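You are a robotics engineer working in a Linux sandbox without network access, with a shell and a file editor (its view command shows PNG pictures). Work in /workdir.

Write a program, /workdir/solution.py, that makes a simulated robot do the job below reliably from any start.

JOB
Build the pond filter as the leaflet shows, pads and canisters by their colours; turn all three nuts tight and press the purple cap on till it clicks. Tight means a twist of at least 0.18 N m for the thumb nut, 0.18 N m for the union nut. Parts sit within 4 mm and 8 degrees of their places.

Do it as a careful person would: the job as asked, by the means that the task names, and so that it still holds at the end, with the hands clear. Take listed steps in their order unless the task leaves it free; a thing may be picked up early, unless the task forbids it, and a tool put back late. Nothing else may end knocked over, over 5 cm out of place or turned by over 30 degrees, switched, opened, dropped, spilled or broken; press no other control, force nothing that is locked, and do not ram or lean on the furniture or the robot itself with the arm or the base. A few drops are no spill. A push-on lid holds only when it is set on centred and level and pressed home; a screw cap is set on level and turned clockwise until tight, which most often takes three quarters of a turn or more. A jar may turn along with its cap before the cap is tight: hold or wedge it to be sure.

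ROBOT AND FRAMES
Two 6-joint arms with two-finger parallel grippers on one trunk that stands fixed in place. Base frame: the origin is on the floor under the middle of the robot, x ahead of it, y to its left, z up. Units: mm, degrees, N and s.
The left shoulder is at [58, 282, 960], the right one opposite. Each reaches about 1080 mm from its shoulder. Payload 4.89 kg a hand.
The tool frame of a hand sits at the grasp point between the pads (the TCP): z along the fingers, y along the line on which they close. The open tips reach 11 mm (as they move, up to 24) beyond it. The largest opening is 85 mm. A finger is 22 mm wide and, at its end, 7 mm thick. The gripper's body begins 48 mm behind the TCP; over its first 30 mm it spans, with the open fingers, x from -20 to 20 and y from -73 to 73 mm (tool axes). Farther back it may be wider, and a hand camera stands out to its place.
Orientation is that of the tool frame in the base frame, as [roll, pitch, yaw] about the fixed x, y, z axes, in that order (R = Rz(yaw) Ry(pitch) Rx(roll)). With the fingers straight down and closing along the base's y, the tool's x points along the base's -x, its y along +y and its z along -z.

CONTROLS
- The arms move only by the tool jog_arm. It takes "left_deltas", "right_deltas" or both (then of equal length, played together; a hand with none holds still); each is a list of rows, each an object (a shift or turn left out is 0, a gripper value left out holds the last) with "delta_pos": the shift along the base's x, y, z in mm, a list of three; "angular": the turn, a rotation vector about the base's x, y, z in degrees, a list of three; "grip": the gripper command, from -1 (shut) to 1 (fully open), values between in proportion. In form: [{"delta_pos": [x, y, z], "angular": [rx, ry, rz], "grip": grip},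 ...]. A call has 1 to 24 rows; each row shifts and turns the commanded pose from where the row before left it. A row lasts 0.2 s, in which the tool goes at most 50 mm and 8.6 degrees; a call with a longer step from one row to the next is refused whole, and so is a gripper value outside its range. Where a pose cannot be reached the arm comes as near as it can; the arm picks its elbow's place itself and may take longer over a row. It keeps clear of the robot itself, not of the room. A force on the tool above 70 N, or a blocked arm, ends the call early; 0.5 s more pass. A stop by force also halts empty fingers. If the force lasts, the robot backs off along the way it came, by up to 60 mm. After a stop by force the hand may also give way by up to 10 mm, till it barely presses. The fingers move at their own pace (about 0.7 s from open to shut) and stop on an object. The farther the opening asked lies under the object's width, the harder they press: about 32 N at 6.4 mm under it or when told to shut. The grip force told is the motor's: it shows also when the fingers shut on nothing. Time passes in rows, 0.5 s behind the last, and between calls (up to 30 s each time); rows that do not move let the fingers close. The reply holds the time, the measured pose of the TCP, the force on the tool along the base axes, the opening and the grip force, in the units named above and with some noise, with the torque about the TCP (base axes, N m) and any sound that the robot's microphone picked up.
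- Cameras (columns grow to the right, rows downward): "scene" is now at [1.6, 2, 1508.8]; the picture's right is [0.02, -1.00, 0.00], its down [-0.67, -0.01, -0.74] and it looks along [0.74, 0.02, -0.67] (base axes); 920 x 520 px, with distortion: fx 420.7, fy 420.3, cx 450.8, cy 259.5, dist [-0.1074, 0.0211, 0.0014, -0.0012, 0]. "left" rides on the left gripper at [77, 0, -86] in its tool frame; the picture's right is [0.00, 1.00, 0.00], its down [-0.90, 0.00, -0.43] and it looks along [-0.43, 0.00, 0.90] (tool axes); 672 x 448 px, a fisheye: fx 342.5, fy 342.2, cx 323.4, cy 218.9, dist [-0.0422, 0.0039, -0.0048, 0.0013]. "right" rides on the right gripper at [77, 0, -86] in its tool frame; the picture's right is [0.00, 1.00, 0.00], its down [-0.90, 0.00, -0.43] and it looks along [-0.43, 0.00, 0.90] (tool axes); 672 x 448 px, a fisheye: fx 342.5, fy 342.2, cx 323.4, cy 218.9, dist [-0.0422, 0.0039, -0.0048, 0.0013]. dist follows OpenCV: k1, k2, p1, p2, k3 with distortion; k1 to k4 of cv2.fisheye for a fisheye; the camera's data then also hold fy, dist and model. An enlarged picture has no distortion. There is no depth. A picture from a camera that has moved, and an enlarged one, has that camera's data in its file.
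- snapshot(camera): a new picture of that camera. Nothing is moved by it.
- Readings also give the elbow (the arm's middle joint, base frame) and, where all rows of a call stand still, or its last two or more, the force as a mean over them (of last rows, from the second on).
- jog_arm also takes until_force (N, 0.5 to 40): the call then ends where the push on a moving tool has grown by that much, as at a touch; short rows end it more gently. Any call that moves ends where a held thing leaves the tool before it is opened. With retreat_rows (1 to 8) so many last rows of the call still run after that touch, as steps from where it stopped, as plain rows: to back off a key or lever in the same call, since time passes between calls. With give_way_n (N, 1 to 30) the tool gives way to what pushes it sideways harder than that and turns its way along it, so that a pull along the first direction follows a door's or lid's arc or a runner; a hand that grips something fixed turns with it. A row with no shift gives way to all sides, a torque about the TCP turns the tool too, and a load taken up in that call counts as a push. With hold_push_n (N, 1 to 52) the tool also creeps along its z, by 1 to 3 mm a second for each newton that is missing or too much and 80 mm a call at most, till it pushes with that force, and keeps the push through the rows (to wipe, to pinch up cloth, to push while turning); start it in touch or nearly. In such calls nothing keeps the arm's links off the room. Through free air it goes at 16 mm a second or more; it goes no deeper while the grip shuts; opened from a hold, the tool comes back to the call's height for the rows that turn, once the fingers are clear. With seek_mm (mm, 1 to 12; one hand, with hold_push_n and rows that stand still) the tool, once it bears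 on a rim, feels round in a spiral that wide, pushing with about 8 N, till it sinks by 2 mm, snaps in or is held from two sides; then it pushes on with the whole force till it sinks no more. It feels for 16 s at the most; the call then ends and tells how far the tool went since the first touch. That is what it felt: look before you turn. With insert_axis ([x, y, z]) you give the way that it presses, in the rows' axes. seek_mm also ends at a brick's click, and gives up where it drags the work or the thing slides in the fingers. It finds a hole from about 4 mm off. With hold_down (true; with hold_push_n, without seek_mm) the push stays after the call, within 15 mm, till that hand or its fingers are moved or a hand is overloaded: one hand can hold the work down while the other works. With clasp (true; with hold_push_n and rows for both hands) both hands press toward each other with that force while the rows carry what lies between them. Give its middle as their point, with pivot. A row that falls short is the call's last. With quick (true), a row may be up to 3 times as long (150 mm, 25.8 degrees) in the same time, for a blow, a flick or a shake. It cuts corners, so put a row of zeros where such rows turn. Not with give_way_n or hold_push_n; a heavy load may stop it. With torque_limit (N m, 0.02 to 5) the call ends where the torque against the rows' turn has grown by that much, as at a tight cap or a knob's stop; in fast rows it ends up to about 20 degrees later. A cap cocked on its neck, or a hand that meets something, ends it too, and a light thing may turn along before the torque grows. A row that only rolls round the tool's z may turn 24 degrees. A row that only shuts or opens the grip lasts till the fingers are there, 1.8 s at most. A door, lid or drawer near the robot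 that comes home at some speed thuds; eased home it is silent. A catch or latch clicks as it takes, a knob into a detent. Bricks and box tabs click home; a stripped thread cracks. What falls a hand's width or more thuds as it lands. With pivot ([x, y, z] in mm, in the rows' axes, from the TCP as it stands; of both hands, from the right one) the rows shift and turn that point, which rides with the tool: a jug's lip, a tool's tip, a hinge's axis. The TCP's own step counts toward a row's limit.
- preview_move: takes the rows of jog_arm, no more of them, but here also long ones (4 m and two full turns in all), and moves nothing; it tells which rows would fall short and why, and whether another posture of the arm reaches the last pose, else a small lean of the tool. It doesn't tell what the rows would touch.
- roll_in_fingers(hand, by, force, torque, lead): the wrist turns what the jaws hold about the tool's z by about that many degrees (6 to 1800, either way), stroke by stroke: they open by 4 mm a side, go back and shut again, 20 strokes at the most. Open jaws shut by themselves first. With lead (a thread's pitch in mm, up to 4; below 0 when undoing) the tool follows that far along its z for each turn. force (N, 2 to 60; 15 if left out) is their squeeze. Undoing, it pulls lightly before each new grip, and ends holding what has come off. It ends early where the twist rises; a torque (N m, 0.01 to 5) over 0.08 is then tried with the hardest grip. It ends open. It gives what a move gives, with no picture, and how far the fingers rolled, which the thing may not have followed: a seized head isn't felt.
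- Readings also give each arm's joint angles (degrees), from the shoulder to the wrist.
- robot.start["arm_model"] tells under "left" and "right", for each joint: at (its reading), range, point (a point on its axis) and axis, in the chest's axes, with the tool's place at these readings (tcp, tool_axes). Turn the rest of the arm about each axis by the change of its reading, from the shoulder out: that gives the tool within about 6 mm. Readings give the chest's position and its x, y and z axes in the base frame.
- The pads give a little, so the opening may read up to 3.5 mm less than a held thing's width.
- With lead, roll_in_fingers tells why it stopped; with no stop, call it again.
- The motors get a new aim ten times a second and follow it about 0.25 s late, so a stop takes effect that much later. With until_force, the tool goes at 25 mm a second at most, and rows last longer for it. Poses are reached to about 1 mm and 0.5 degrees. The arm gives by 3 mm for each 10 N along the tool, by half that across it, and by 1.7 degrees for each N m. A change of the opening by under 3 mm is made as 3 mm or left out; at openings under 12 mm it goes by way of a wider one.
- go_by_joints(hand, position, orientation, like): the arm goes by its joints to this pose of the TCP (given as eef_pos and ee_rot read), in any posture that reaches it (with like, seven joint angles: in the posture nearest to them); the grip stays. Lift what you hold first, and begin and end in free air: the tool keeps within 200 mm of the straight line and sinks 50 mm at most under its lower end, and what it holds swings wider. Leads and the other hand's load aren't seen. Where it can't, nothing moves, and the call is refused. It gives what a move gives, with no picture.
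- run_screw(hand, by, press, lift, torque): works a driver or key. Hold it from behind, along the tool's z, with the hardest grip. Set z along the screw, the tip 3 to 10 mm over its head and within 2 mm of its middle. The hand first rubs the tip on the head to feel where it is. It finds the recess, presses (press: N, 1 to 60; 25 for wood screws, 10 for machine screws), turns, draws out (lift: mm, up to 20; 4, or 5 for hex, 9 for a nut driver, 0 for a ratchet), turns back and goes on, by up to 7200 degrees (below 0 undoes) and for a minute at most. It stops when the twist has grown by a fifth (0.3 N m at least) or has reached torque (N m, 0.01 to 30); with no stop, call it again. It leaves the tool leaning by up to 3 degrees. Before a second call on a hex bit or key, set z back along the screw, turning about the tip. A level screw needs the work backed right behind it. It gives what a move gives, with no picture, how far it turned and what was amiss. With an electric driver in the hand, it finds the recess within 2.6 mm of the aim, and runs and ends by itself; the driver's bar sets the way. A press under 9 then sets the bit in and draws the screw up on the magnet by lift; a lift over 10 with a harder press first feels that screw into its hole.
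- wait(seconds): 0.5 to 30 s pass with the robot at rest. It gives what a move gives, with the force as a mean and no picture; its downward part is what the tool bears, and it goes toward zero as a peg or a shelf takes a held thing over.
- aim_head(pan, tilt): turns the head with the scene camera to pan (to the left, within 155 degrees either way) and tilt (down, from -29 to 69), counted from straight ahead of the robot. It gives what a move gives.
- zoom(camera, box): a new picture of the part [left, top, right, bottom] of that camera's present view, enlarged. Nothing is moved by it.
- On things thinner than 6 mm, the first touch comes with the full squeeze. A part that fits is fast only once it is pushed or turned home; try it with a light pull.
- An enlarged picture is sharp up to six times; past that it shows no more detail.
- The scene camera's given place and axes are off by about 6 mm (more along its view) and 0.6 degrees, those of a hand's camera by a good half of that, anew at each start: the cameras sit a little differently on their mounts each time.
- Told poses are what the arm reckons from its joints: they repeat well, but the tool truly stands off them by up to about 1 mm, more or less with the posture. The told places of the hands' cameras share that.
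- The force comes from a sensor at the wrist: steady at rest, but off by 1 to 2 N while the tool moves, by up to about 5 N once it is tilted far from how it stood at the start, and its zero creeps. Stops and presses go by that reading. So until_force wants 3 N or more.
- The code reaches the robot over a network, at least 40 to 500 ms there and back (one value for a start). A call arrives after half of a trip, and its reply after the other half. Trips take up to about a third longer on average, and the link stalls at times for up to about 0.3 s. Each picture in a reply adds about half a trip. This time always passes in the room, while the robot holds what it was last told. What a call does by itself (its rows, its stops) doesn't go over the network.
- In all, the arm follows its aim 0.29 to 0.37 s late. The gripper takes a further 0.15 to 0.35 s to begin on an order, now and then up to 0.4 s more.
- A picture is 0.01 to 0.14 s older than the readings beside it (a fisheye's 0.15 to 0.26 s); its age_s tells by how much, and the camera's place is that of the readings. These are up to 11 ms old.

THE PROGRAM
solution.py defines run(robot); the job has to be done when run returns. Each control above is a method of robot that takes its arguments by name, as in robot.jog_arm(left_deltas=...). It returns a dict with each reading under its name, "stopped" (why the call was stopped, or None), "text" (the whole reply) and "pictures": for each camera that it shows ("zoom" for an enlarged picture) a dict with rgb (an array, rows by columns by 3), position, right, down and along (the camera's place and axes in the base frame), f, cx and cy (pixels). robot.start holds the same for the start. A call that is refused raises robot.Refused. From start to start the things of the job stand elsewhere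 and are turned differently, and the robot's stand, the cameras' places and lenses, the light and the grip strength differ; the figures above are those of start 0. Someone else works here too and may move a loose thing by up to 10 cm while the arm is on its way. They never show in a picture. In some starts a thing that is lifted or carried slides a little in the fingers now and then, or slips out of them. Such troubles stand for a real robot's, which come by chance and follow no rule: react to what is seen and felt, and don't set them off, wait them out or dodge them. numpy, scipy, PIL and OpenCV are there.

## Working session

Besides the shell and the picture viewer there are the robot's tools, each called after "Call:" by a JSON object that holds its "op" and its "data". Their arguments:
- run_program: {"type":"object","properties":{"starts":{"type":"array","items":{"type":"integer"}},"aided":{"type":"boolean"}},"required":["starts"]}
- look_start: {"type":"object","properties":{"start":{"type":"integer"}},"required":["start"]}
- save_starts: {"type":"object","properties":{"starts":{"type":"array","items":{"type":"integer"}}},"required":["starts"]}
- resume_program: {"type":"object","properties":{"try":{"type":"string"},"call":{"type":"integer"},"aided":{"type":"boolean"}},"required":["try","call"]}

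Start 0 reads:
time: 0.0
left_eef_pos: [666.7, 276.6, 1039.8]
left_ee_rot: [-180.0, 0.0, -180.0]
left_ft_force: [0.0, 0.0, 0.0]
left_torque: [0.0, 0.0, 0.0]
left_width: 85.1
left_grip_force: 0.0
left_joint angles: [0.8, 17.2, 0.0, 85.1, 102.4, 90.0, 0.8]
left_elbow: [186.1, 410.9, 1366.0]
right_eef_pos: [533.1, -173.1, 1092.5]
right_ee_rot: [180.0, 0.0, 179.9]
right_ft_force: [0.0, 0.0, 0.0]
right_torque: [0.0, 0.0, 0.0]
right_width: 85.1
right_grip_force: 0.0
right_joint angles: [13.0, 3.7, 0.0, 93.5, 97.3, 90.0, 13.1]
right_elbow: [84.9, -407.0, 1384.0]
chest position: [-0.2, 0.2, 959.8]
chest axes: [[1.0, -0.0004, 0.0], [0.0004, 1.0, 0.0], [0.0, 0.0, 1.0]]
head pan, tilt: [1.3, 42.4]
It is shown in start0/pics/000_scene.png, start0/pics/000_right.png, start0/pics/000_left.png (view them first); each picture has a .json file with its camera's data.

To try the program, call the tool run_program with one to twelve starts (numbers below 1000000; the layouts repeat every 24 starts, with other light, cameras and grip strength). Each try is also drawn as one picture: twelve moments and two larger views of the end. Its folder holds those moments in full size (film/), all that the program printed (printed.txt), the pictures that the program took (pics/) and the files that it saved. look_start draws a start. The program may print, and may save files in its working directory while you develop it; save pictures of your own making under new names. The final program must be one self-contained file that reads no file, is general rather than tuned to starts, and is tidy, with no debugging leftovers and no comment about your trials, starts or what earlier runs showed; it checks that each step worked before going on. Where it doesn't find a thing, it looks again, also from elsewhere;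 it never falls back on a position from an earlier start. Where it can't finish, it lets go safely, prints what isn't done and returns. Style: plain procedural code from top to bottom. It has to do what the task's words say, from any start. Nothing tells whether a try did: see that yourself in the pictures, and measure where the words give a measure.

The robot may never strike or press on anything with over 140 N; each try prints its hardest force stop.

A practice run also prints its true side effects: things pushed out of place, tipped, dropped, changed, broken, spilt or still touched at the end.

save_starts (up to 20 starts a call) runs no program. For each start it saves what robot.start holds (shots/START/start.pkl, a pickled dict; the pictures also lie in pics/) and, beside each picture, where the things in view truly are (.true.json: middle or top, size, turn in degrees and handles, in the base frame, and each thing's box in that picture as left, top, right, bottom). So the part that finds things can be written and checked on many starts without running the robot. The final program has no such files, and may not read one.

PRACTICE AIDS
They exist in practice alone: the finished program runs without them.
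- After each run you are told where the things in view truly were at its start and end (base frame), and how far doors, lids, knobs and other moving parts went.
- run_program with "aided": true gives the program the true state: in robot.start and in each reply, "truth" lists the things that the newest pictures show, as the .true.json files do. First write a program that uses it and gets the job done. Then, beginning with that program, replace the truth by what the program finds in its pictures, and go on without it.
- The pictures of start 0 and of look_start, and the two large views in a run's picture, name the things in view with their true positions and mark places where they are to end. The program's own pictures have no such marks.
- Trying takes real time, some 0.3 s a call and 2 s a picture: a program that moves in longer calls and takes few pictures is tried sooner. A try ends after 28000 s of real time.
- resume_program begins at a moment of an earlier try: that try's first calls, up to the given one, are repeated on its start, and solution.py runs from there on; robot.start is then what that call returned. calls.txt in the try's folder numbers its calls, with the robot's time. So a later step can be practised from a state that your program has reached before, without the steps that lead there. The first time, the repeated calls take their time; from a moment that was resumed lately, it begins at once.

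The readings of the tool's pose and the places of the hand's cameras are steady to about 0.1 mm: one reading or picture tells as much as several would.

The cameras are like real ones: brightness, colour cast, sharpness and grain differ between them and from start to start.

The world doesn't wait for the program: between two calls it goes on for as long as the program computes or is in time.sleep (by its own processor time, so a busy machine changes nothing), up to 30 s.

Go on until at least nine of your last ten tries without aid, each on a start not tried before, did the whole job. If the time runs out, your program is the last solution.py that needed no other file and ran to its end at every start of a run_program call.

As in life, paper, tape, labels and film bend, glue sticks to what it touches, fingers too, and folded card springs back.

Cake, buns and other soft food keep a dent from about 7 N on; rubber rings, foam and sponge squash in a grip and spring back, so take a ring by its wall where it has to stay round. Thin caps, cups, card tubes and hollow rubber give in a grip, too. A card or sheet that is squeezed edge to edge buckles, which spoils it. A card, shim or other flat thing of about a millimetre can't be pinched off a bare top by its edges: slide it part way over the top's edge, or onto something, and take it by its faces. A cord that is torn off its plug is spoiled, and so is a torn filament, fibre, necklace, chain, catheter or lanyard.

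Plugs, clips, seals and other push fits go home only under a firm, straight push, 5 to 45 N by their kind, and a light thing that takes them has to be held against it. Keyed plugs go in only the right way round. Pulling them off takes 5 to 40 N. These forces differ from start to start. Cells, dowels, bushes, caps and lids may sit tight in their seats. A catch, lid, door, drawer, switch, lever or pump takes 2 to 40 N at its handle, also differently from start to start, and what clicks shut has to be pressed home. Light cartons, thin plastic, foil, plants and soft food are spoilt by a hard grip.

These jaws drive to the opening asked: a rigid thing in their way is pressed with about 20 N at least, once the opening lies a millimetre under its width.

```bash
cd /workdir; ls -laR . | head -50; cat start0/pics/*.json; nproc; free -g; python3 -V
```

```text
.:
total 16
drwxr-xr-x  4 agent agent 4096 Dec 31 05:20 .
drwxr-xr-x 22 root  root  4096 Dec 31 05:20 ..
drwxr-xr-x  2 agent agent 4096 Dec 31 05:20 pics
drwxr-xr-x  3 agent agent 4096 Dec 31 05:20 start0

./pics:
total 8
drwxr-xr-x 2 agent agent 4096 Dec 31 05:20 .
drwxr-xr-x 4 agent agent 4096 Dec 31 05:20 ..

./start0:
total 12
drwxr-xr-x 3 agent agent 4096 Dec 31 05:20 .
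drwxr-xr-x 4 agent agent 4096 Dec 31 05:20 ..
drwxr-xr-x 2 agent agent 4096 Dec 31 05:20 pics

./start0/pics:
total 1552
drwxr-xr-x 2 agent agent   4096 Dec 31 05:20 .
drwxr-xr-x 3 agent agent   4096 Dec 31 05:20 ..
-rw-r--r-- 1 agent agent    266 Jan  1  1970 000_left.json
-rw-r--r-- 1 agent agent 382579 Jan  1  1970 000_left.png
-rw-r--r-- 1 agent agent    271 Jan  1  1970 000_right.json
-rw-r--r-- 1 agent agent 456478 Jan  1  1970 000_right.png
-rw-r--r-- 1 agent agent    270 Jan  1  1970 000_scene.json
-rw-r--r-- 1 agent agent 724150 Jan  1  1970 000_scene.png
{"position": [589.6, 277.1, 1125.5], "right": [0.002, 1.0, 0.0009], "down": [0.9029, -0.0023, 0.4299], "along": [0.4299, 0.0, -0.9029], "f": 342.5, "cx": 323.4, "cy": 218.9, "fy": 342.2, "dist": [-0.0422, 0.0039, -0.0048, 0.0013], "model": "fisheye", "age_s": 0.219}{"position": [456.4, -174.0, 1178.6], "right": [0.0034, 1.0, 0.0018], "down": [0.9027, -0.0038, 0.4302], "along": [0.4302, 0.0002, -0.9027], "f": 342.5, "cx": 323.4, "cy": 218.9, "fy": 342.2, "dist": [-0.0422, 0.0039, -0.0048, 0.0013], "model": "fisheye", "age_s": 0.191}{"position": [1.6, 2.0, 1508.8], "right": [0.0222, -0.9998, 0.0], "down": [-0.6742, -0.015, -0.7384], "along": [0.7382, 0.0164, -0.6744], "f": 420.7, "cx": 450.8, "cy": 259.5, "fy": 420.3, "dist": [-0.1074, 0.0211, 0.0014, -0.0012, 0], "model": "radial", "age_s": 0.022}2
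               total        used        free      shared  buff/cache   available
Mem:               3           0           3           0           0           3
Swap:              0           0           0
Python 3.13.15
```

View /workdir/start0/pics/000_scene.png

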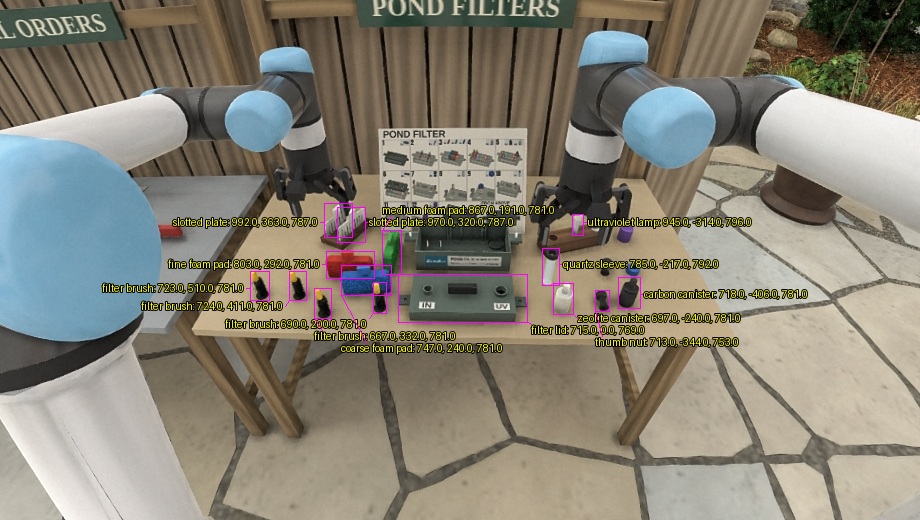

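View /workdir/start0/pics/000_right.png

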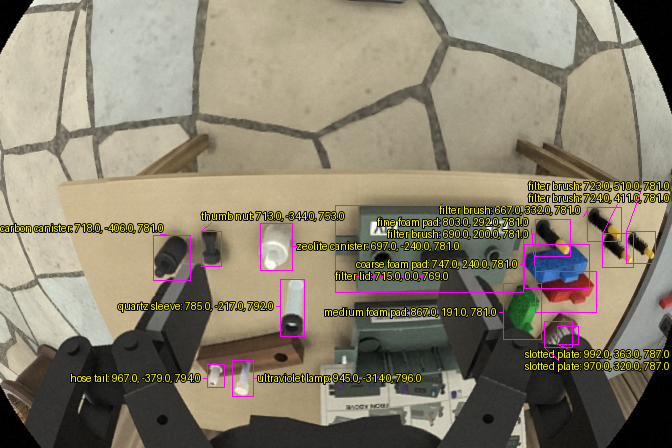

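View /workdir/start0/pics/000_left.png

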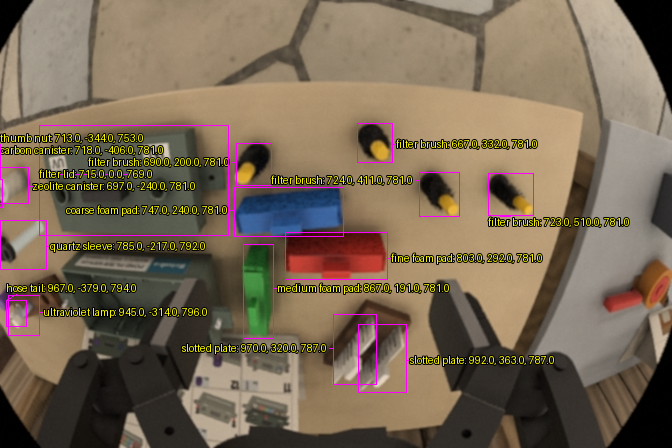

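Call:
{"op": "save_starts", "data": {"starts": [0,1,2,3,4,5,6,7,8,9,10,11,12,13,14,15,16,17,18,19]}}

```text
shots/0: start.pkl, pics/000_scene.true.json, pics/000_right.true.json, pics/000_left.true.json
shots/1: start.pkl, pics/000_scene.true.json, pics/000_right.true.json, pics/000_left.true.json
shots/2: start.pkl, pics/000_scene.true.json, pics/000_right.true.json, pics/000_left.true.json
shots/3: start.pkl, pics/000_scene.true.json, pics/000_right.true.json, pics/000_left.true.json
shots/4: start.pkl, pics/000_scene.true.json, pics/000_right.true.json, pics/000_left.true.json
shots/5: start.pkl, pics/000_scene.true.json, pics/000_right.true.json, pics/000_left.true.json
shots/6: start.pkl, pics/000_scene.true.json, pics/000_right.true.json, pics/000_left.true.json
shots/7: start.pkl, pics/000_scene.true.json, pics/000_right.true.json, pics/000_left.true.json
shots/8: start.pkl, pics/000_scene.true.json, pics/000_right.true.json, pics/000_left.true.json
shots/9: start.pkl, pics/000_scene.true.json, pics/000_right.true.json, pics/000_left.true.json
shots/10: start.pkl, pics/000_scene.true.json, pics/000_right.true.json, pics/000_left.true.json
shots/11: start.pkl, pics/000_scene.true.json, pics/000_right.true.json, pics/000_left.true.json
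shots/12: start.pkl, pics/000_scene.true.json, pics/000_right.true.json, pics/000_left.true.json
shots/13: start.pkl, pics/000_scene.true.json, pics/000_right.true.json, pics/000_left.true.json
shots/14: start.pkl, pics/000_scene.true.json, pics/000_right.true.json, pics/000_left.true.json
shots/15: start.pkl, pics/000_scene.true.json, pics/000_right.true.json, pics/000_left.true.json
shots/16: start.pkl, pics/000_scene.true.json, pics/000_right.true.json, pics/000_left.true.json
shots/17: start.pkl, pics/000_scene.true.json, pics/000_right.true.json, pics/000_left.true.json
shots/18: start.pkl, pics/000_scene.true.json, pics/000_right.true.json, pics/000_left.true.json
shots/19: start.pkl, pics/000_scene.true.json, pics/000_right.true.json, pics/000_left.true.json
```

```bash
cd /workdir; ls -R shots | head -40; cat shots/0/pics/*scene.true.json
```

```text
shots:
0
1
10
11
12
13
14
15
16
17
18
19
2
3
4
5
6
7
8
9

shots/0:
pics
start.pkl

shots/0/pics:
000_left.json
000_left.png
000_left.true.json
000_right.json
000_right.png
000_right.true.json
000_scene.json
000_scene.png
000_scene.true.json

shots/1:
pics
start.pkl
{"time_s": 0.0, "things": [{"name": "filter brush", "centre": [690.0, 200.0, 781.0], "size": [33.0, 31.0, 82.0], "yaw": 145.0, "tilt": 0, "foot_top_z": [740.0, 822.0], "box": [373, 282, 386, 313]}, {"name": "filter brush", "centre": [724.0, 411.0, 781.0], "size": [33.0, 31.0, 82.0], "yaw": -7.0, "tilt": 0, "foot_top_z": [740.0, 822.0], "box": [289, 271, 306, 300]}, {"name": "filter brush", "centre": [667.0, 332.0, 781.0], "size": [33.0, 31.0, 82.0], "yaw": -127.0, "tilt": 0, "foot_top_z": [740.0, 822.0], "box": [314, 288, 331, 318]}, {"name": "filter brush", "centre": [723.0, 510.0, 781.0], "size": [33.0, 31.0, 82.0], "yaw": 141.0, "tilt": 0, "foot_top_z":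 [740.0, 822.0], "box": [250, 271, 269, 300]}, {"name": "slotted plate", "centre": [992.0, 363.0, 787.0], "size": [10.0, 118.0, 82.0], "yaw": -116.0, "tilt": 3, "foot_top_z": [746.0, 828.0], "box": [324, 203, 352, 237]}, {"name": "slotted plate", "centre": [970.0, 320.0, 787.0], "size": [10.0, 118.0, 82.0], "yaw": -116.0, "tilt": 3, "foot_top_z": [746.0, 828.0], "box": [337, 207, 365, 242]}, {"name": "coarse foam pad", "centre": [747.0, 240.0, 781.0], "size": [24.0, 117.0, 82.0], "yaw": 6.0, "tilt": 0, "foot_top_z": [740.0, 822.0], "box": [341, 265, 391, 295]}, {"name": "medium foam pad", "centre": [867.0, 191.0, 781.0], "size": [24.0, 117.0, 82.0], "yaw": -93.0, "tilt": 0, "foot_top_z": [740.0, 822.0], "box": [382, 230, 401, 274]}, {"name": "fine foam pad", "centre": [803.0, 292.0, 781.0], "size": [24.0, 117.0, 82.0], "yaw": 0.0, "tilt": 0, "foot_top_z": [740.0, 822.0], "box": [326, 251, 374, 278]}, {"name": "zeolite canister", "centre": [697.0, -240.0, 781.0], "size": [38.0, 38.0, 82.0], "yaw": 154.0, "tilt": 0, "foot_top_z": [740.0, 822.0], "box": [553, 283, 573, 314]}, {"name": "carbon canister", "centre": [718.0, -406.0, 781.0], "size": [38.0, 38.0, 82.0], "yaw": 136.0, "tilt": 0, "foot_top_z": [740.0, 822.0], "box": [618, 277, 640, 308]}, {"name": "filter lid", "centre": [715.0, 0.0, 769.0], "size": [314.0, 128.0, 58.0], "yaw": -90.0, "tilt": 0, "foot_top_z": [740.0, 798.0], "box": [398, 274, 527, 322]}, {"name": "quartz sleeve", "centre": [785.0, -217.0, 792.0], "size": [31.0, 31.0, 104.0], "yaw": -72.0, "tilt": 0, "foot_top_z": [740.0, 844.0], "box": [542, 248, 559, 285]}, {"name": "ultraviolet lamp", "centre": [945.0, -314.0, 796.0], "size": [22.0, 22.0, 101.0], "yaw": -71.0, "tilt": 0, "foot_top_z": [746.0, 847.0], "box": [572, 214, 583, 235]}, {"name": "hose tail",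 "centre": [967.0, -379.0, 794.0], "size": [24.0, 24.0, 51.0], "yaw": -71.0, "tilt": 0, "foot_top_z": [769.0, 820.0]}, {"name": "thumb nut", "centre": [713.0, -344.0, 753.0], "size": [28.0, 28.0, 47.0], "yaw": 177.0, "tilt": 87, "foot_top_z": [738.0, 769.0], "box": [595, 290, 609, 311]}]}
```

```bash
cd /workdir; cat > t1.py <<'E'
import json,pickle,glob
d=pickle.load(open('shots/0/start.pkl','rb'))
for k,v in d.items():
    if k=='pictures':
        for c,p in v.items(): print(c,{a:(b if a!='rgb' else b.shape) for a,b in p.items()})
    else: print(k,v)
for s in range(0,4):
    print('---',s)
    seen={}
    for f in glob.glob(f'shots/{s}/pics/*.true.json'):
        j=json.load(open(f))
        for k in j:
            if k not in('things','time_s'): print(k,j[k])
        for t in j['things']:
            t.pop('box',None)
            seen[(t['name'],tuple(t['centre']))]=t
    for k in sorted(seen): print(seen[k])
E
python3 t1.py; pip list 2>/dev/null
```

```text
stopped None
text time: 0.0
left_eef_pos: [666.7, 276.6, 1039.8]
left_ee_rot: [-180.0, 0.0, -180.0]
left_ft_force: [0.0, 0.0, 0.0]
left_torque: [0.0, 0.0, 0.0]
left_width: 85.1
left_grip_force: 0.0
left_joint angles: [0.8, 17.2, 0.0, 85.1, 102.4, 90.0, 0.8]
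left_elbow: [186.1, 410.9, 1366.0]
right_eef_pos: [533.1, -173.1, 1092.5]
right_ee_rot: [180.0, 0.0, 179.9]
right_ft_force: [0.0, 0.0, 0.0]
right_torque: [0.0, 0.0, 0.0]
right_width: 85.1
right_grip_force: 0.0
right_joint angles: [13.0, 3.7, 0.0, 93.5, 97.3, 90.0, 13.1]
right_elbow: [84.9, -407.0, 1384.0]
chest position: [-0.2, 0.2, 959.8]
chest axes: [[1.0, -0.0004, 0.0], [0.0004, 1.0, 0.0], [0.0, 0.0, 1.0]]
head pan, tilt: [1.3, 42.4]
time 0.0
left_eef_pos [666.7, 276.6, 1039.8]
left_ee_rot [-180.0, 0.0, -180.0]
left_ft_force [0.0, 0.0, 0.0]
left_torque [0.0, 0.0, 0.0]
left_width 85.1
left_grip_force 0.0
left_joint angles [0.8, 17.2, 0.0, 85.1, 102.4, 90.0, 0.8]
left_elbow [186.1, 410.9, 1366.0]
right_eef_pos [533.1, -173.1, 1092.5]
right_ee_rot [180.0, 0.0, 179.9]
right_ft_force [0.0, 0.0, 0.0]
right_torque [0.0, 0.0, 0.0]
right_width 85.1
right_grip_force 0.0
right_joint angles [13.0, 3.7, 0.0, 93.5, 97.3, 90.0, 13.1]
right_elbow [84.9, -407.0, 1384.0]
chest position [-0.2, 0.2, 959.8]
chest axes [[1.0, -0.0004, 0.0], [0.0004, 1.0, 0.0], [0.0, 0.0, 1.0]]
head pan, tilt [1.3, 42.4]
scene {'position': array([   1.6,    2. , 1508.8]), 'right': array([ 0.0222, -0.9998,  0.    ]), 'down': array([-0.6742, -0.015 , -0.7384]), 'along': array([ 0.7382,  0.0164, -0.6744]), 'f': 420.7, 'cx': 450.8, 'cy': 259.5, 'fy': 420.3, 'dist': array([-0.1074,  0.0211,  0.0014, -0.0012,  0.    ]), 'model': 'radial', 'age_s': 0.022, 'rgb': (520, 920, 3)}
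right {'position': array([ 456.4, -174. , 1178.6]), 'right': array([0.0034, 1.    , 0.0018]), 'down': array([ 0.9027, -0.0038,  0.4302]), 'along': array([ 4.302e-01,  2.000e-04, -9.027e-01]), 'f': 342.5, 'cx': 323.4, 'cy': 218.9, 'fy': 342.2, 'dist': array([-0.0422,  0.0039, -0.0048,  0.0013]), 'model': 'fisheye', 'age_s': 0.191, 'rgb': (448, 672, 3)}
left {'position': array([ 589.6,  277.1, 1125.5]), 'right': array([2.e-03, 1.e+00, 9.e-04]), 'down': array([ 0.9029, -0.0023,  0.4299]), 'along': array([ 0.4299,  0.    , -0.9029]), 'f': 342.5, 'cx': 323.4, 'cy': 218.9, 'fy': 342.2, 'dist': array([-0.0422,  0.0039, -0.0048,  0.0013]), 'model': 'fisheye', 'age_s': 0.219, 'rgb': (448, 672, 3)}
arm_model {'left': {'at': [0.85, 17.23, 0.0, 85.13, 102.35, 89.99, 0.84], 'range': [[-170.0, 170.0], [-95.0, 112.0], [0.0, 0.0], [2.0, 164.0], [-66.0, 273.0], [-170.0, 170.0], [-175.0, 175.0]], 'point': [[60.0, 420.0, 0.0], [58.0, 282.0, 0.0], [58.0, 282.0, 0.0], [185.8, 411.1, 405.9], [568.7, 405.5, 322.0], [566.8, 278.5, 322.0], [666.8, 277.0, 221.9]], 'axis': [[0.0, 0.0, -1.0], [0.0148, 0.9999, 0.0], [0.0, 0.0, 0.0], [0.0148, 0.9999, 0.0], [-0.0148, -0.9999, 0.0], [0.9999, -0.0148, -0.0003], [0.0003, 0.0002, 1.0]], 'slides': [False, False, False, False, False, False, False], 'tcp': [666.7, 277.0, 79.9], 'tool_axes': [[-1.0, 0.0, 0.0003], [0.0, 1.0, -0.0002], [-0.0003, -0.0002, -1.0]]}, 'right': {'at': [13.02, 3.74, 0.0, 93.55, 97.32, 89.97, 13.1], 'range': [[-170.0, 170.0], [-95.0, 112.0], [0.0, 0.0], [2.0, 164.0], [-66.0, 273.0], [-170.0, 170.0], [-175.0, 175.0]], 'point': [[60.0, -420.0, 0.0], [28.9, -285.6, 0.0], [28.9, -285.6, 0.0], [85.5, -406.9, 424.1], [464.3, -319.3, 374.3], [435.7, -195.6, 374.3], [533.1, -173.0, 274.4]], 'axis': [[0.0, 0.0, 1.0], [-0.2254, 0.9743, 0.0], [0.0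, 0.0, 0.0], [-0.2254, 0.9743, 0.0], [0.2254, -0.9743, 0.0], [-0.9743, -0.2254, -0.0006], [0.0005, 0.0006, -1.0]], 'slides': [False, False, False, False, False, False, False], 'tcp': [533.2, -172.9, 132.4], 'tool_axes': [[-1.0, 0.0013, -0.0005], [0.0013, 1.0, 0.0006], [0.0005, 0.0006, -1.0]]}}
--- 0
{'name': 'carbon canister', 'centre': [718.0, -406.0, 781.0], 'size': [38.0, 38.0, 82.0], 'yaw': 136.0, 'tilt': 0, 'foot_top_z': [740.0, 822.0]}
{'name': 'coarse foam pad', 'centre': [747.0, 240.0, 781.0], 'size': [24.0, 117.0, 82.0], 'yaw': 6.0, 'tilt': 0, 'foot_top_z': [740.0, 822.0]}
{'name': 'filter brush', 'centre': [667.0, 332.0, 781.0], 'size': [33.0, 31.0, 82.0], 'yaw': -127.0, 'tilt': 0, 'foot_top_z': [740.0, 822.0]}
{'name': 'filter brush', 'centre': [690.0, 200.0, 781.0], 'size': [33.0, 31.0, 82.0], 'yaw': 145.0, 'tilt': 0, 'foot_top_z': [740.0, 822.0]}
{'name': 'filter brush', 'centre': [723.0, 510.0, 781.0], 'size': [33.0, 31.0, 82.0], 'yaw': 141.0, 'tilt': 0, 'foot_top_z': [740.0, 822.0]}
{'name': 'filter brush', 'centre': [724.0, 411.0, 781.0], 'size': [33.0, 31.0, 82.0], 'yaw': -7.0, 'tilt': 0, 'foot_top_z': [740.0, 822.0]}
{'name': 'filter lid', 'centre': [715.0, 0.0, 769.0], 'size': [314.0, 128.0, 58.0], 'yaw': -90.0, 'tilt': 0, 'foot_top_z': [740.0, 798.0]}
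{'name': 'fine foam pad', 'centre': [803.0, 292.0, 781.0], 'size': [24.0, 117.0, 82.0], 'yaw': 0.0, 'tilt': 0, 'foot_top_z': [740.0, 822.0]}
{'name': 'hose tail', 'centre': [967.0, -379.0, 794.0], 'size': [24.0, 24.0, 51.0], 'yaw': -71.0, 'tilt': 0, 'foot_top_z': [769.0, 820.0]}
{'name': 'medium foam pad', 'centre': [867.0, 191.0, 781.0], 'size': [24.0, 117.0, 82.0], 'yaw': -93.0, 'tilt': 0, 'foot_top_z': [740.0, 822.0]}
{'name': 'quartz sleeve', 'centre': [785.0, -217.0, 792.0], 'size': [31.0, 31.0, 104.0], 'yaw': -72.0, 'tilt': 0, 'foot_top_z': [740.0, 844.0]}
{'name': 'slotted plate', 'centre': [970.0, 320.0, 787.0], 'size': [10.0, 118.0, 82.0], 'yaw': -116.0, 'tilt': 3, 'foot_top_z': [746.0, 828.0]}
{'name': 'slotted plate', 'centre': [992.0, 363.0, 787.0], 'size': [10.0, 118.0, 82.0], 'yaw': -116.0, 'tilt': 3, 'foot_top_z': [746.0, 828.0]}
{'name': 'thumb nut', 'centre': [713.0, -344.0, 753.0], 'size': [28.0, 28.0, 47.0], 'yaw': 177.0, 'tilt': 87, 'foot_top_z': [738.0, 769.0]}
{'name': 'ultraviolet lamp', 'centre': [945.0, -314.0, 796.0], 'size': [22.0, 22.0, 101.0], 'yaw': -71.0, 'tilt': 0, 'foot_top_z': [746.0, 847.0]}
{'name': 'zeolite canister', 'centre': [697.0, -240.0, 781.0], 'size': [38.0, 38.0, 82.0], 'yaw': 154.0, 'tilt': 0, 'foot_top_z': [740.0, 822.0]}
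--- 1
{'name': 'carbon canister', 'centre': [666.0, -283.0, 781.0], 'size': [38.0, 38.0, 82.0], 'yaw': 160.0, 'tilt': 0, 'foot_top_z': [740.0, 822.0]}
{'name': 'coarse foam pad', 'centre': [908.0, 353.0, 781.0], 'size': [24.0, 117.0, 82.0], 'yaw': -102.0, 'tilt': 0, 'foot_top_z': [740.0, 822.0]}
{'name': 'filter brush', 'centre': [675.0, 288.0, 781.0], 'size': [33.0, 31.0, 82.0], 'yaw': 34.0, 'tilt': 0, 'foot_top_z': [740.0, 822.0]}
{'name': 'filter brush', 'centre': [696.0, 529.0, 781.0], 'size': [33.0, 31.0, 82.0], 'yaw': 156.0, 'tilt': 0, 'foot_top_z': [740.0, 822.0]}
{'name': 'filter brush', 'centre': [714.0, 412.0, 781.0], 'size': [33.0, 31.0, 82.0], 'yaw': 45.0, 'tilt': 0, 'foot_top_z': [740.0, 822.0]}
{'name': 'filter brush', 'centre': [809.0, 544.0, 781.0], 'size': [33.0, 31.0, 82.0], 'yaw': 131.0, 'tilt': 0, 'foot_top_z': [740.0, 822.0]}
{'name': 'filter lid', 'centre': [715.0, 63.0, 769.0], 'size': [314.0, 128.0, 58.0], 'yaw': -92.0, 'tilt': 0, 'foot_top_z': [740.0, 798.0]}
{'name': 'fine foam pad', 'centre': [929.0, 408.0, 781.0], 'size': [24.0, 117.0, 82.0], 'yaw': 92.0, 'tilt': 0, 'foot_top_z': [740.0, 822.0]}
{'name': 'hose tail', 'centre': [916.0, -250.0, 794.0], 'size': [24.0, 24.0, 51.0], 'yaw': -73.0, 'tilt': 0, 'foot_top_z': [769.0, 820.0]}
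{'name': 'medium foam pad', 'centre': [791.0, 298.0, 781.0], 'size': [24.0, 117.0, 82.0], 'yaw': -92.0, 'tilt': 0, 'foot_top_z': [740.0, 822.0]}
{'name': 'quartz sleeve', 'centre': [759.0, -257.0, 792.0], 'size': [31.0, 31.0, 104.0], 'yaw': -106.0, 'tilt': 0, 'foot_top_z': [740.0, 844.0]}
{'name': 'slotted plate', 'centre': [945.0, 472.0, 787.0], 'size': [10.0, 118.0, 82.0], 'yaw': -106.0, 'tilt': 3, 'foot_top_z': [746.0, 828.0]}
{'name': 'slotted plate', 'centre': [958.0, 518.0, 787.0], 'size': [10.0, 118.0, 82.0], 'yaw': -106.0, 'tilt': 3, 'foot_top_z': [746.0, 828.0]}
{'name': 'thumb nut', 'centre': [782.0, -195.0, 753.0], 'size': [28.0, 28.0, 47.0], 'yaw': -84.0, 'tilt': 87, 'foot_top_z': [738.0, 769.0]}
{'name': 'ultraviolet lamp', 'centre': [897.0, -185.0, 796.0], 'size': [22.0, 22.0, 101.0], 'yaw': -73.0, 'tilt': 0, 'foot_top_z': [746.0, 847.0]}
{'name': 'zeolite canister', 'centre': [730.0, -166.0, 781.0], 'size': [38.0, 38.0, 82.0], 'yaw': -83.0, 'tilt': 0, 'foot_top_z': [740.0, 822.0]}
--- 2
{'name': 'carbon canister', 'centre': [716.0, -253.0, 781.0], 'size': [38.0, 38.0, 82.0], 'yaw': 2.0, 'tilt': 0, 'foot_top_z': [740.0, 822.0]}
{'name': 'coarse foam pad', 'centre': [808.0, 301.0, 781.0], 'size': [24.0, 117.0, 82.0], 'yaw': -81.0, 'tilt': 0, 'foot_top_z': [740.0, 822.0]}
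{'name': 'filter brush', 'centre': [719.0, 377.0, 781.0], 'size': [33.0, 31.0, 82.0], 'yaw': 26.0, 'tilt': 0, 'foot_top_z': [740.0, 822.0]}
{'name': 'filter brush', 'centre': [746.0, 443.0, 781.0], 'size': [33.0, 31.0, 82.0], 'yaw': -161.0, 'tilt': 0, 'foot_top_z': [740.0, 822.0]}
{'name': 'filter brush', 'centre': [748.0, 521.0, 781.0], 'size': [33.0, 31.0, 82.0], 'yaw': -109.0, 'tilt': 0, 'foot_top_z': [740.0, 822.0]}
{'name': 'filter brush', 'centre': [906.0, 362.0, 781.0], 'size': [33.0, 31.0, 82.0], 'yaw': -175.0, 'tilt': 0, 'foot_top_z': [740.0, 822.0]}
{'name': 'filter lid', 'centre': [712.0, 83.0, 769.0], 'size': [314.0, 128.0, 58.0], 'yaw': -88.0, 'tilt': 0, 'foot_top_z': [740.0, 798.0]}
{'name': 'fine foam pad', 'centre': [1021.0, 343.0, 781.0], 'size': [24.0, 117.0, 82.0], 'yaw': -54.0, 'tilt': 0, 'foot_top_z': [740.0, 822.0]}
{'name': 'hose tail', 'centre': [929.0, -312.0, 794.0], 'size': [24.0, 24.0, 51.0], 'yaw': -109.0, 'tilt': 0, 'foot_top_z': [769.0, 820.0]}
{'name': 'medium foam pad', 'centre': [915.0, 244.0, 781.0], 'size': [24.0, 117.0, 82.0], 'yaw': 84.0, 'tilt': 0, 'foot_top_z': [740.0, 822.0]}
{'name': 'quartz sleeve', 'centre': [836.0, -454.0, 792.0], 'size': [31.0, 31.0, 104.0], 'yaw': 175.0, 'tilt': 0, 'foot_top_z': [740.0, 844.0]}
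{'name': 'slotted plate', 'centre': [962.0, 437.0, 787.0], 'size': [10.0, 118.0, 82.0], 'yaw': -91.0, 'tilt': 3, 'foot_top_z': [746.0, 828.0]}
{'name': 'slotted plate', 'centre': [963.0, 485.0, 787.0], 'size': [10.0, 118.0, 82.0], 'yaw': -91.0, 'tilt': 3, 'foot_top_z': [746.0, 828.0]}
{'name': 'thumb nut', 'centre': [909.0, -400.0, 753.0], 'size': [28.0, 28.0, 47.0], 'yaw': 75.0, 'tilt': 87, 'foot_top_z': [738.0, 769.0]}
{'name': 'ultraviolet lamp', 'centre': [952.0, -248.0, 796.0], 'size': [22.0, 22.0, 101.0], 'yaw': -109.0, 'tilt': 0, 'foot_top_z': [746.0, 847.0]}
{'name': 'zeolite canister', 'centre': [667.0, -115.0, 781.0], 'size': [38.0, 38.0, 82.0], 'yaw': -88.0, 'tilt': 0, 'foot_top_z': [740.0, 822.0]}
--- 3
{'name': 'carbon canister', 'centre': [711.0, -277.0, 781.0], 'size': [38.0, 38.0, 82.0], 'yaw': 138.0, 'tilt': 0, 'foot_top_z': [740.0, 822.0]}
{'name': 'coarse foam pad', 'centre': [844.0, 301.0, 781.0], 'size': [24.0, 117.0, 82.0], 'yaw': -91.0, 'tilt': 0, 'foot_top_z': [740.0, 822.0]}
{'name': 'filter brush', 'centre': [728.0, 323.0, 781.0], 'size': [33.0, 31.0, 82.0], 'yaw': -140.0, 'tilt': 0, 'foot_top_z': [740.0, 822.0]}
{'name': 'filter brush', 'centre': [750.0, 246.0, 781.0], 'size': [33.0, 31.0, 82.0], 'yaw': 85.0, 'tilt': 0, 'foot_top_z': [740.0, 822.0]}
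{'name': 'filter brush', 'centre': [844.0, 251.0, 781.0], 'size': [33.0, 31.0, 82.0], 'yaw': 105.0, 'tilt': 0, 'foot_top_z': [740.0, 822.0]}
{'name': 'filter brush', 'centre': [1044.0, 486.0, 781.0], 'size': [33.0, 31.0, 82.0], 'yaw': -87.0, 'tilt': 0, 'foot_top_z': [740.0, 822.0]}
{'name': 'filter lid', 'centre': [749.0, 46.0, 769.0], 'size': [314.0, 128.0, 58.0], 'yaw': -92.0, 'tilt': 0, 'foot_top_z': [740.0, 798.0]}
{'name': 'fine foam pad', 'centre': [890.0, 387.0, 781.0], 'size': [24.0, 117.0, 82.0], 'yaw': -79.0, 'tilt': 0, 'foot_top_z': [740.0, 822.0]}
{'name': 'hose tail', 'centre': [840.0, -318.0, 794.0], 'size': [24.0, 24.0, 51.0], 'yaw': -88.0, 'tilt': 0, 'foot_top_z': [769.0, 820.0]}
{'name': 'medium foam pad', 'centre': [1022.0, 261.0, 781.0], 'size': [24.0, 117.0, 82.0], 'yaw': -118.0, 'tilt': 0, 'foot_top_z': [740.0, 822.0]}
{'name': 'quartz sleeve', 'centre': [793.0, -459.0, 792.0], 'size': [31.0, 31.0, 104.0], 'yaw': -118.0, 'tilt': 0, 'foot_top_z': [740.0, 844.0]}
{'name': 'slotted plate', 'centre': [823.0, 511.0, 787.0], 'size': [10.0, 118.0, 82.0], 'yaw': -76.0, 'tilt': 3, 'foot_top_z': [746.0, 828.0]}
{'name': 'slotted plate', 'centre': [835.0, 465.0, 787.0], 'size': [10.0, 118.0, 82.0], 'yaw': -76.0, 'tilt': 3, 'foot_top_z': [746.0, 828.0]}
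{'name': 'thumb nut', 'centre': [998.0, -220.0, 753.0], 'size': [28.0, 28.0, 47.0], 'yaw': 66.0, 'tilt': 87, 'foot_top_z': [738.0, 769.0]}
{'name': 'ultraviolet lamp', 'centre': [838.0, -250.0, 796.0], 'size': [22.0, 22.0, 101.0], 'yaw': -88.0, 'tilt': 0, 'foot_top_z': [746.0, 847.0]}
{'name': 'zeolite canister', 'centre': [735.0, -190.0, 781.0], 'size': [38.0, 38.0, 82.0], 'yaw': -132.0, 'tilt': 0, 'foot_top_z': [740.0, 822.0]}
```

```bash
cd /workdir; cat > t2.py <<'E'
from PIL import Image
import sys
ims=[Image.open(f'shots/{s}/pics/000_scene.png').crop((200,100,720,360)) for s in range(12)]
W=Image.new('RGB',(520*3,260*4))
for i,m in enumerate(ims): W.paste(m,((i%3)*520,(i//3)*260))
W.save('pics/m1.png')
E
python3 t2.py
```

```text
(no output)
```

View /workdir/pics/m1.png

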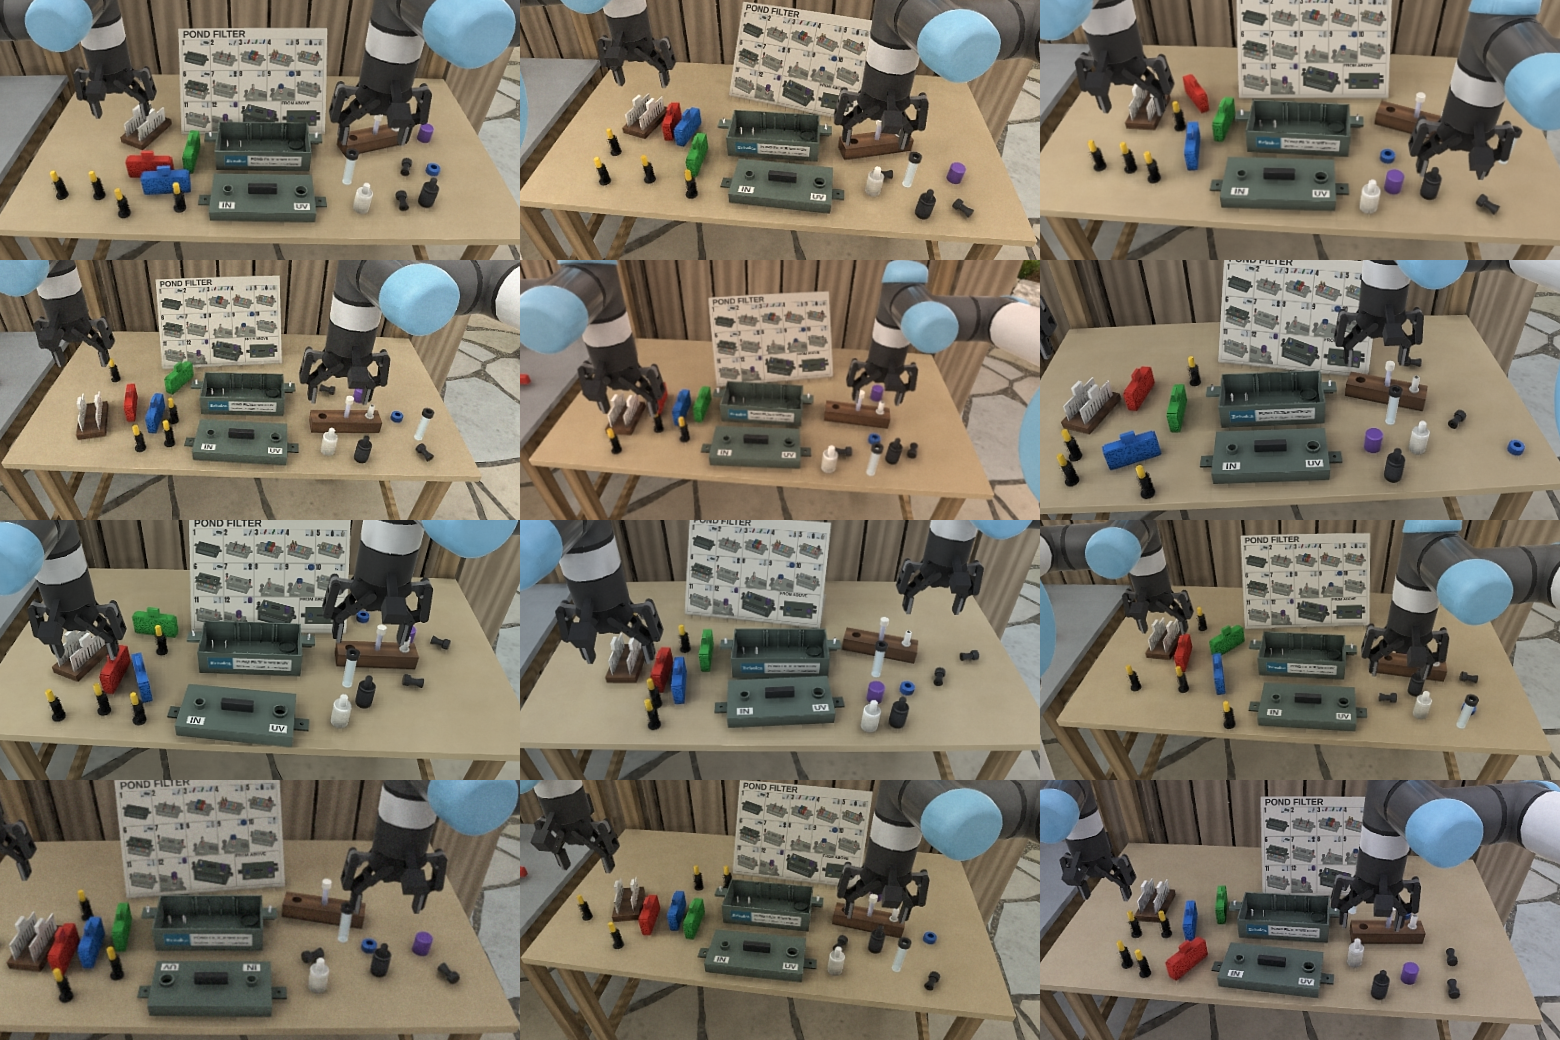

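```bash
cd /workdir; cat > solution.py <<'E'
import numpy as np, json
from PIL import Image
def run(robot):
    print(json.dumps(robot.start.get('truth')))
    r=robot.jog_arm(left_deltas=[{"delta_pos":[-10,30,10]}]*6,right_deltas=[{"delta_pos":[0,-45,10]}]*6)
    print(r['text']); print(r.keys(), r['pictures'].keys())
    boxes=[[372,122,535,240],[376,135,456,180],[450,135,530,180],[376,168,456,213],[450,168,530,213],[376,195,456,240],[440,195,530,240],[400,210,530,280],[395,265,530,330],[530,200,650,330],[240,190,410,330]]
    for i,b in enumerate(boxes):
        r=robot.zoom(camera='scene',box=b)
        p=r['pictures']['zoom']
        print({k:(v if k!='rgb' else v.shape) for k,v in p.items()})
        Image.fromarray(p['rgb']).save(f'z{i}.png')
    print(r['text'])
    r=robot.snapshot(camera='scene')
    print(json.dumps(r.get('truth')))
E
```

```text
(no output)
```

Call:
{"op": "run_program", "data": {"starts": [0], "aided": true}}

```text
start 0: the program ran to its end; ended at 9 s after 13 calls; force stops 0; side effects: none; picture: runs/002_start0/film.png
truly, at the start (base frame, mm): filter brush middle [690.0, 200.0, 781.0], turned 145.0 degrees; filter brush middle [724.0, 411.0, 781.0], turned -7.0 degrees; filter brush middle [667.0, 332.0, 781.0], turned -127.0 degrees; filter brush middle [723.0, 510.0, 781.0], turned 141.0 degrees; slotted plate middle [992.0, 363.0, 787.0], turned -116.0 degrees; slotted plate middle [970.0, 320.0, 787.0], turned -116.0 degrees; coarse foam pad middle [747.0, 240.0, 781.0], turned 6.0 degrees; medium foam pad middle [867.0, 191.0, 781.0], turned -93.0 degrees; fine foam pad middle [803.0, 292.0, 781.0], turned 0.0 degrees; zeolite canister middle [697.0, -240.0, 781.0], turned 154.0 degrees; carbon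 canister middle [718.0, -406.0, 781.0], turned 136.0 degrees; filter lid middle [715.0, 0.0, 769.0], turned -90.0 degrees; quartz sleeve middle [785.0, -217.0, 792.0], turned -72.0 degrees; ultraviolet lamp middle [945.0, -314.0, 796.0], turned -71.0 degrees; hose tail middle [967.0, -379.0, 794.0], turned -71.0 degrees; thumb nut middle [713.0, -344.0, 753.0], turned 177.0 degrees
truly, at the end (base frame, mm): filter brush middle [690.0, 200.0, 781.0], turned 145.0 degrees; filter brush middle [724.0, 411.0, 781.0], turned -7.0 degrees; filter brush middle [667.0, 332.0, 781.0], turned -127.0 degrees; filter brush middle [723.0, 510.0, 781.0], turned 141.0 degrees; slotted plate middle [992.0, 363.0, 787.0], turned -116.0 degrees; slotted plate middle [970.0, 320.0, 787.0], turned -116.0 degrees; coarse foam pad middle [747.0, 240.0, 781.0], turned 6.0 degrees; medium foam pad middle [867.0, 191.0, 781.0], turned -93.0 degrees; fine foam pad middle [803.0, 292.0, 781.0], turned 0.0 degrees; zeolite canister middle [697.0, -240.0, 781.0], turned 154.0 degrees; carbon canister middle [718.0, -406.0, 781.0], turned 136.0 degrees; filter lid middle [715.0, 0.0, 769.0], turned -90.0 degrees; quartz sleeve middle [785.0, -217.0, 792.0], turned -72.0 degrees; ultraviolet lamp middle [945.0, -314.0, 796.0], turned -71.0 degrees; hose tail middle [967.0, -379.0, 794.0], turned -71.0 degrees; thumb nut middle [713.0, -344.0, 753.0], turned 177.0 degrees
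ray([-0.6742, -0.0153, -0.7384]), 'along': array([ 0.7382,  0.0167, -0.6744]), 'f': 1509.1, 'cx': 922.3, 'cy': 257.6, 'age_s': 0.033, 'rgb': (518, 920, 3)}
3.59 times; it has an f, cx and cy of its own
[{"name": "filter brush", "centre": [690.0, 200.0, 781.0], "size": [33.0, 31.0, 82.0], "yaw": 145.0, "tilt": 0, "foot_top_z": [740.0, 822.0]}, {"name": "filter brush", "centre": [724.0, 411.0, 781.0], "size": [33.0, 31.0, 82.0], "yaw": -7.0, "tilt": 0, "foot_top_z": [740.0, 822.0]}, {"name": "filter brush", "centre": [667.0, 332.0, 781.0], "size": [33.0, 31.0, 82.0], "yaw": -127.0, "tilt": 0, "foot_top_z": [740.0, 822.0]}, {"name": "filter brush", "centre": [723.0, 510.0, 781.0], "size": [33.0, 31.0, 82.0], "yaw": 141.0, "tilt": 0, "foot_top_z": [740.0, 822.0]}, {"name": "slotted plate", "centre": [992.0, 363.0, 787.0], "size": [10.0, 118.0, 82.0], "yaw": -116.0, "tilt": 3, "foot_top_z": [746.0, 828.0]}, {"name": "slotted plate", "centre": [970.0, 320.0, 787.0], "size": [10.0, 118.0, 82.0], "yaw": -116.0, "tilt": 3, "foot_top_z": [746.0, 828.0]}, {"name": "coarse foam pad", "centre": [747.0, 240.0, 781.0], "size": [24.0, 117.0, 82.0], "yaw": 6.0, "tilt": 0, "foot_top_z": [740.0, 822.0]}, {"name": "medium foam pad", "centre": [867.0, 191.0, 781.0], "size": [24.0, 117.0, 82.0], "yaw": -93.0, "tilt": 0, "foot_top_z": [740.0, 822.0]}, {"name": "fine foam pad", "centre": [803.0, 292.0, 781.0], "size": [24.0, 117.0, 82.0], "yaw": 0.0, "tilt": 0, "foot_top_z": [740.0, 822.0]}, {"name": "zeolite canister", "centre": [697.0, -240.0, 781.0], "size": [38.0, 38.0, 82.0], "yaw": 154.0, "tilt": 0, "foot_top_z": [740.0, 822.0]}, {"name": "carbon canister", "centre": [718.0, -406.0, 781.0], "size": [38.0, 38.0, 82.0], "yaw": 136.0, "tilt": 0, "foot_top_z": [740.0, 822.0]}, {"name": "filter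 lid", "centre": [715.0, 0.0, 769.0], "size": [314.0, 128.0, 58.0], "yaw": -90.0, "tilt": 0, "foot_top_z": [740.0, 798.0]}, {"name": "quartz sleeve", "centre": [785.0, -217.0, 792.0], "size": [31.0, 31.0, 104.0], "yaw": -72.0, "tilt": 0, "foot_top_z": [740.0, 844.0]}, {"name": "ultraviolet lamp", "centre": [945.0, -314.0, 796.0], "size": [22.0, 22.0, 101.0], "yaw": -71.0, "tilt": 0, "foot_top_z": [746.0, 847.0]}, {"name": "hose tail", "centre": [967.0, -379.0, 794.0], "size": [24.0, 24.0, 51.0], "yaw": -71.0, "tilt": 0, "foot_top_z": [769.0, 820.0]}, {"name": "thumb nut", "centre": [713.0, -344.0, 753.0], "size": [28.0, 28.0, 47.0], "yaw": 177.0, "tilt": 87, "foot_top_z": [738.0, 769.0]}]
```

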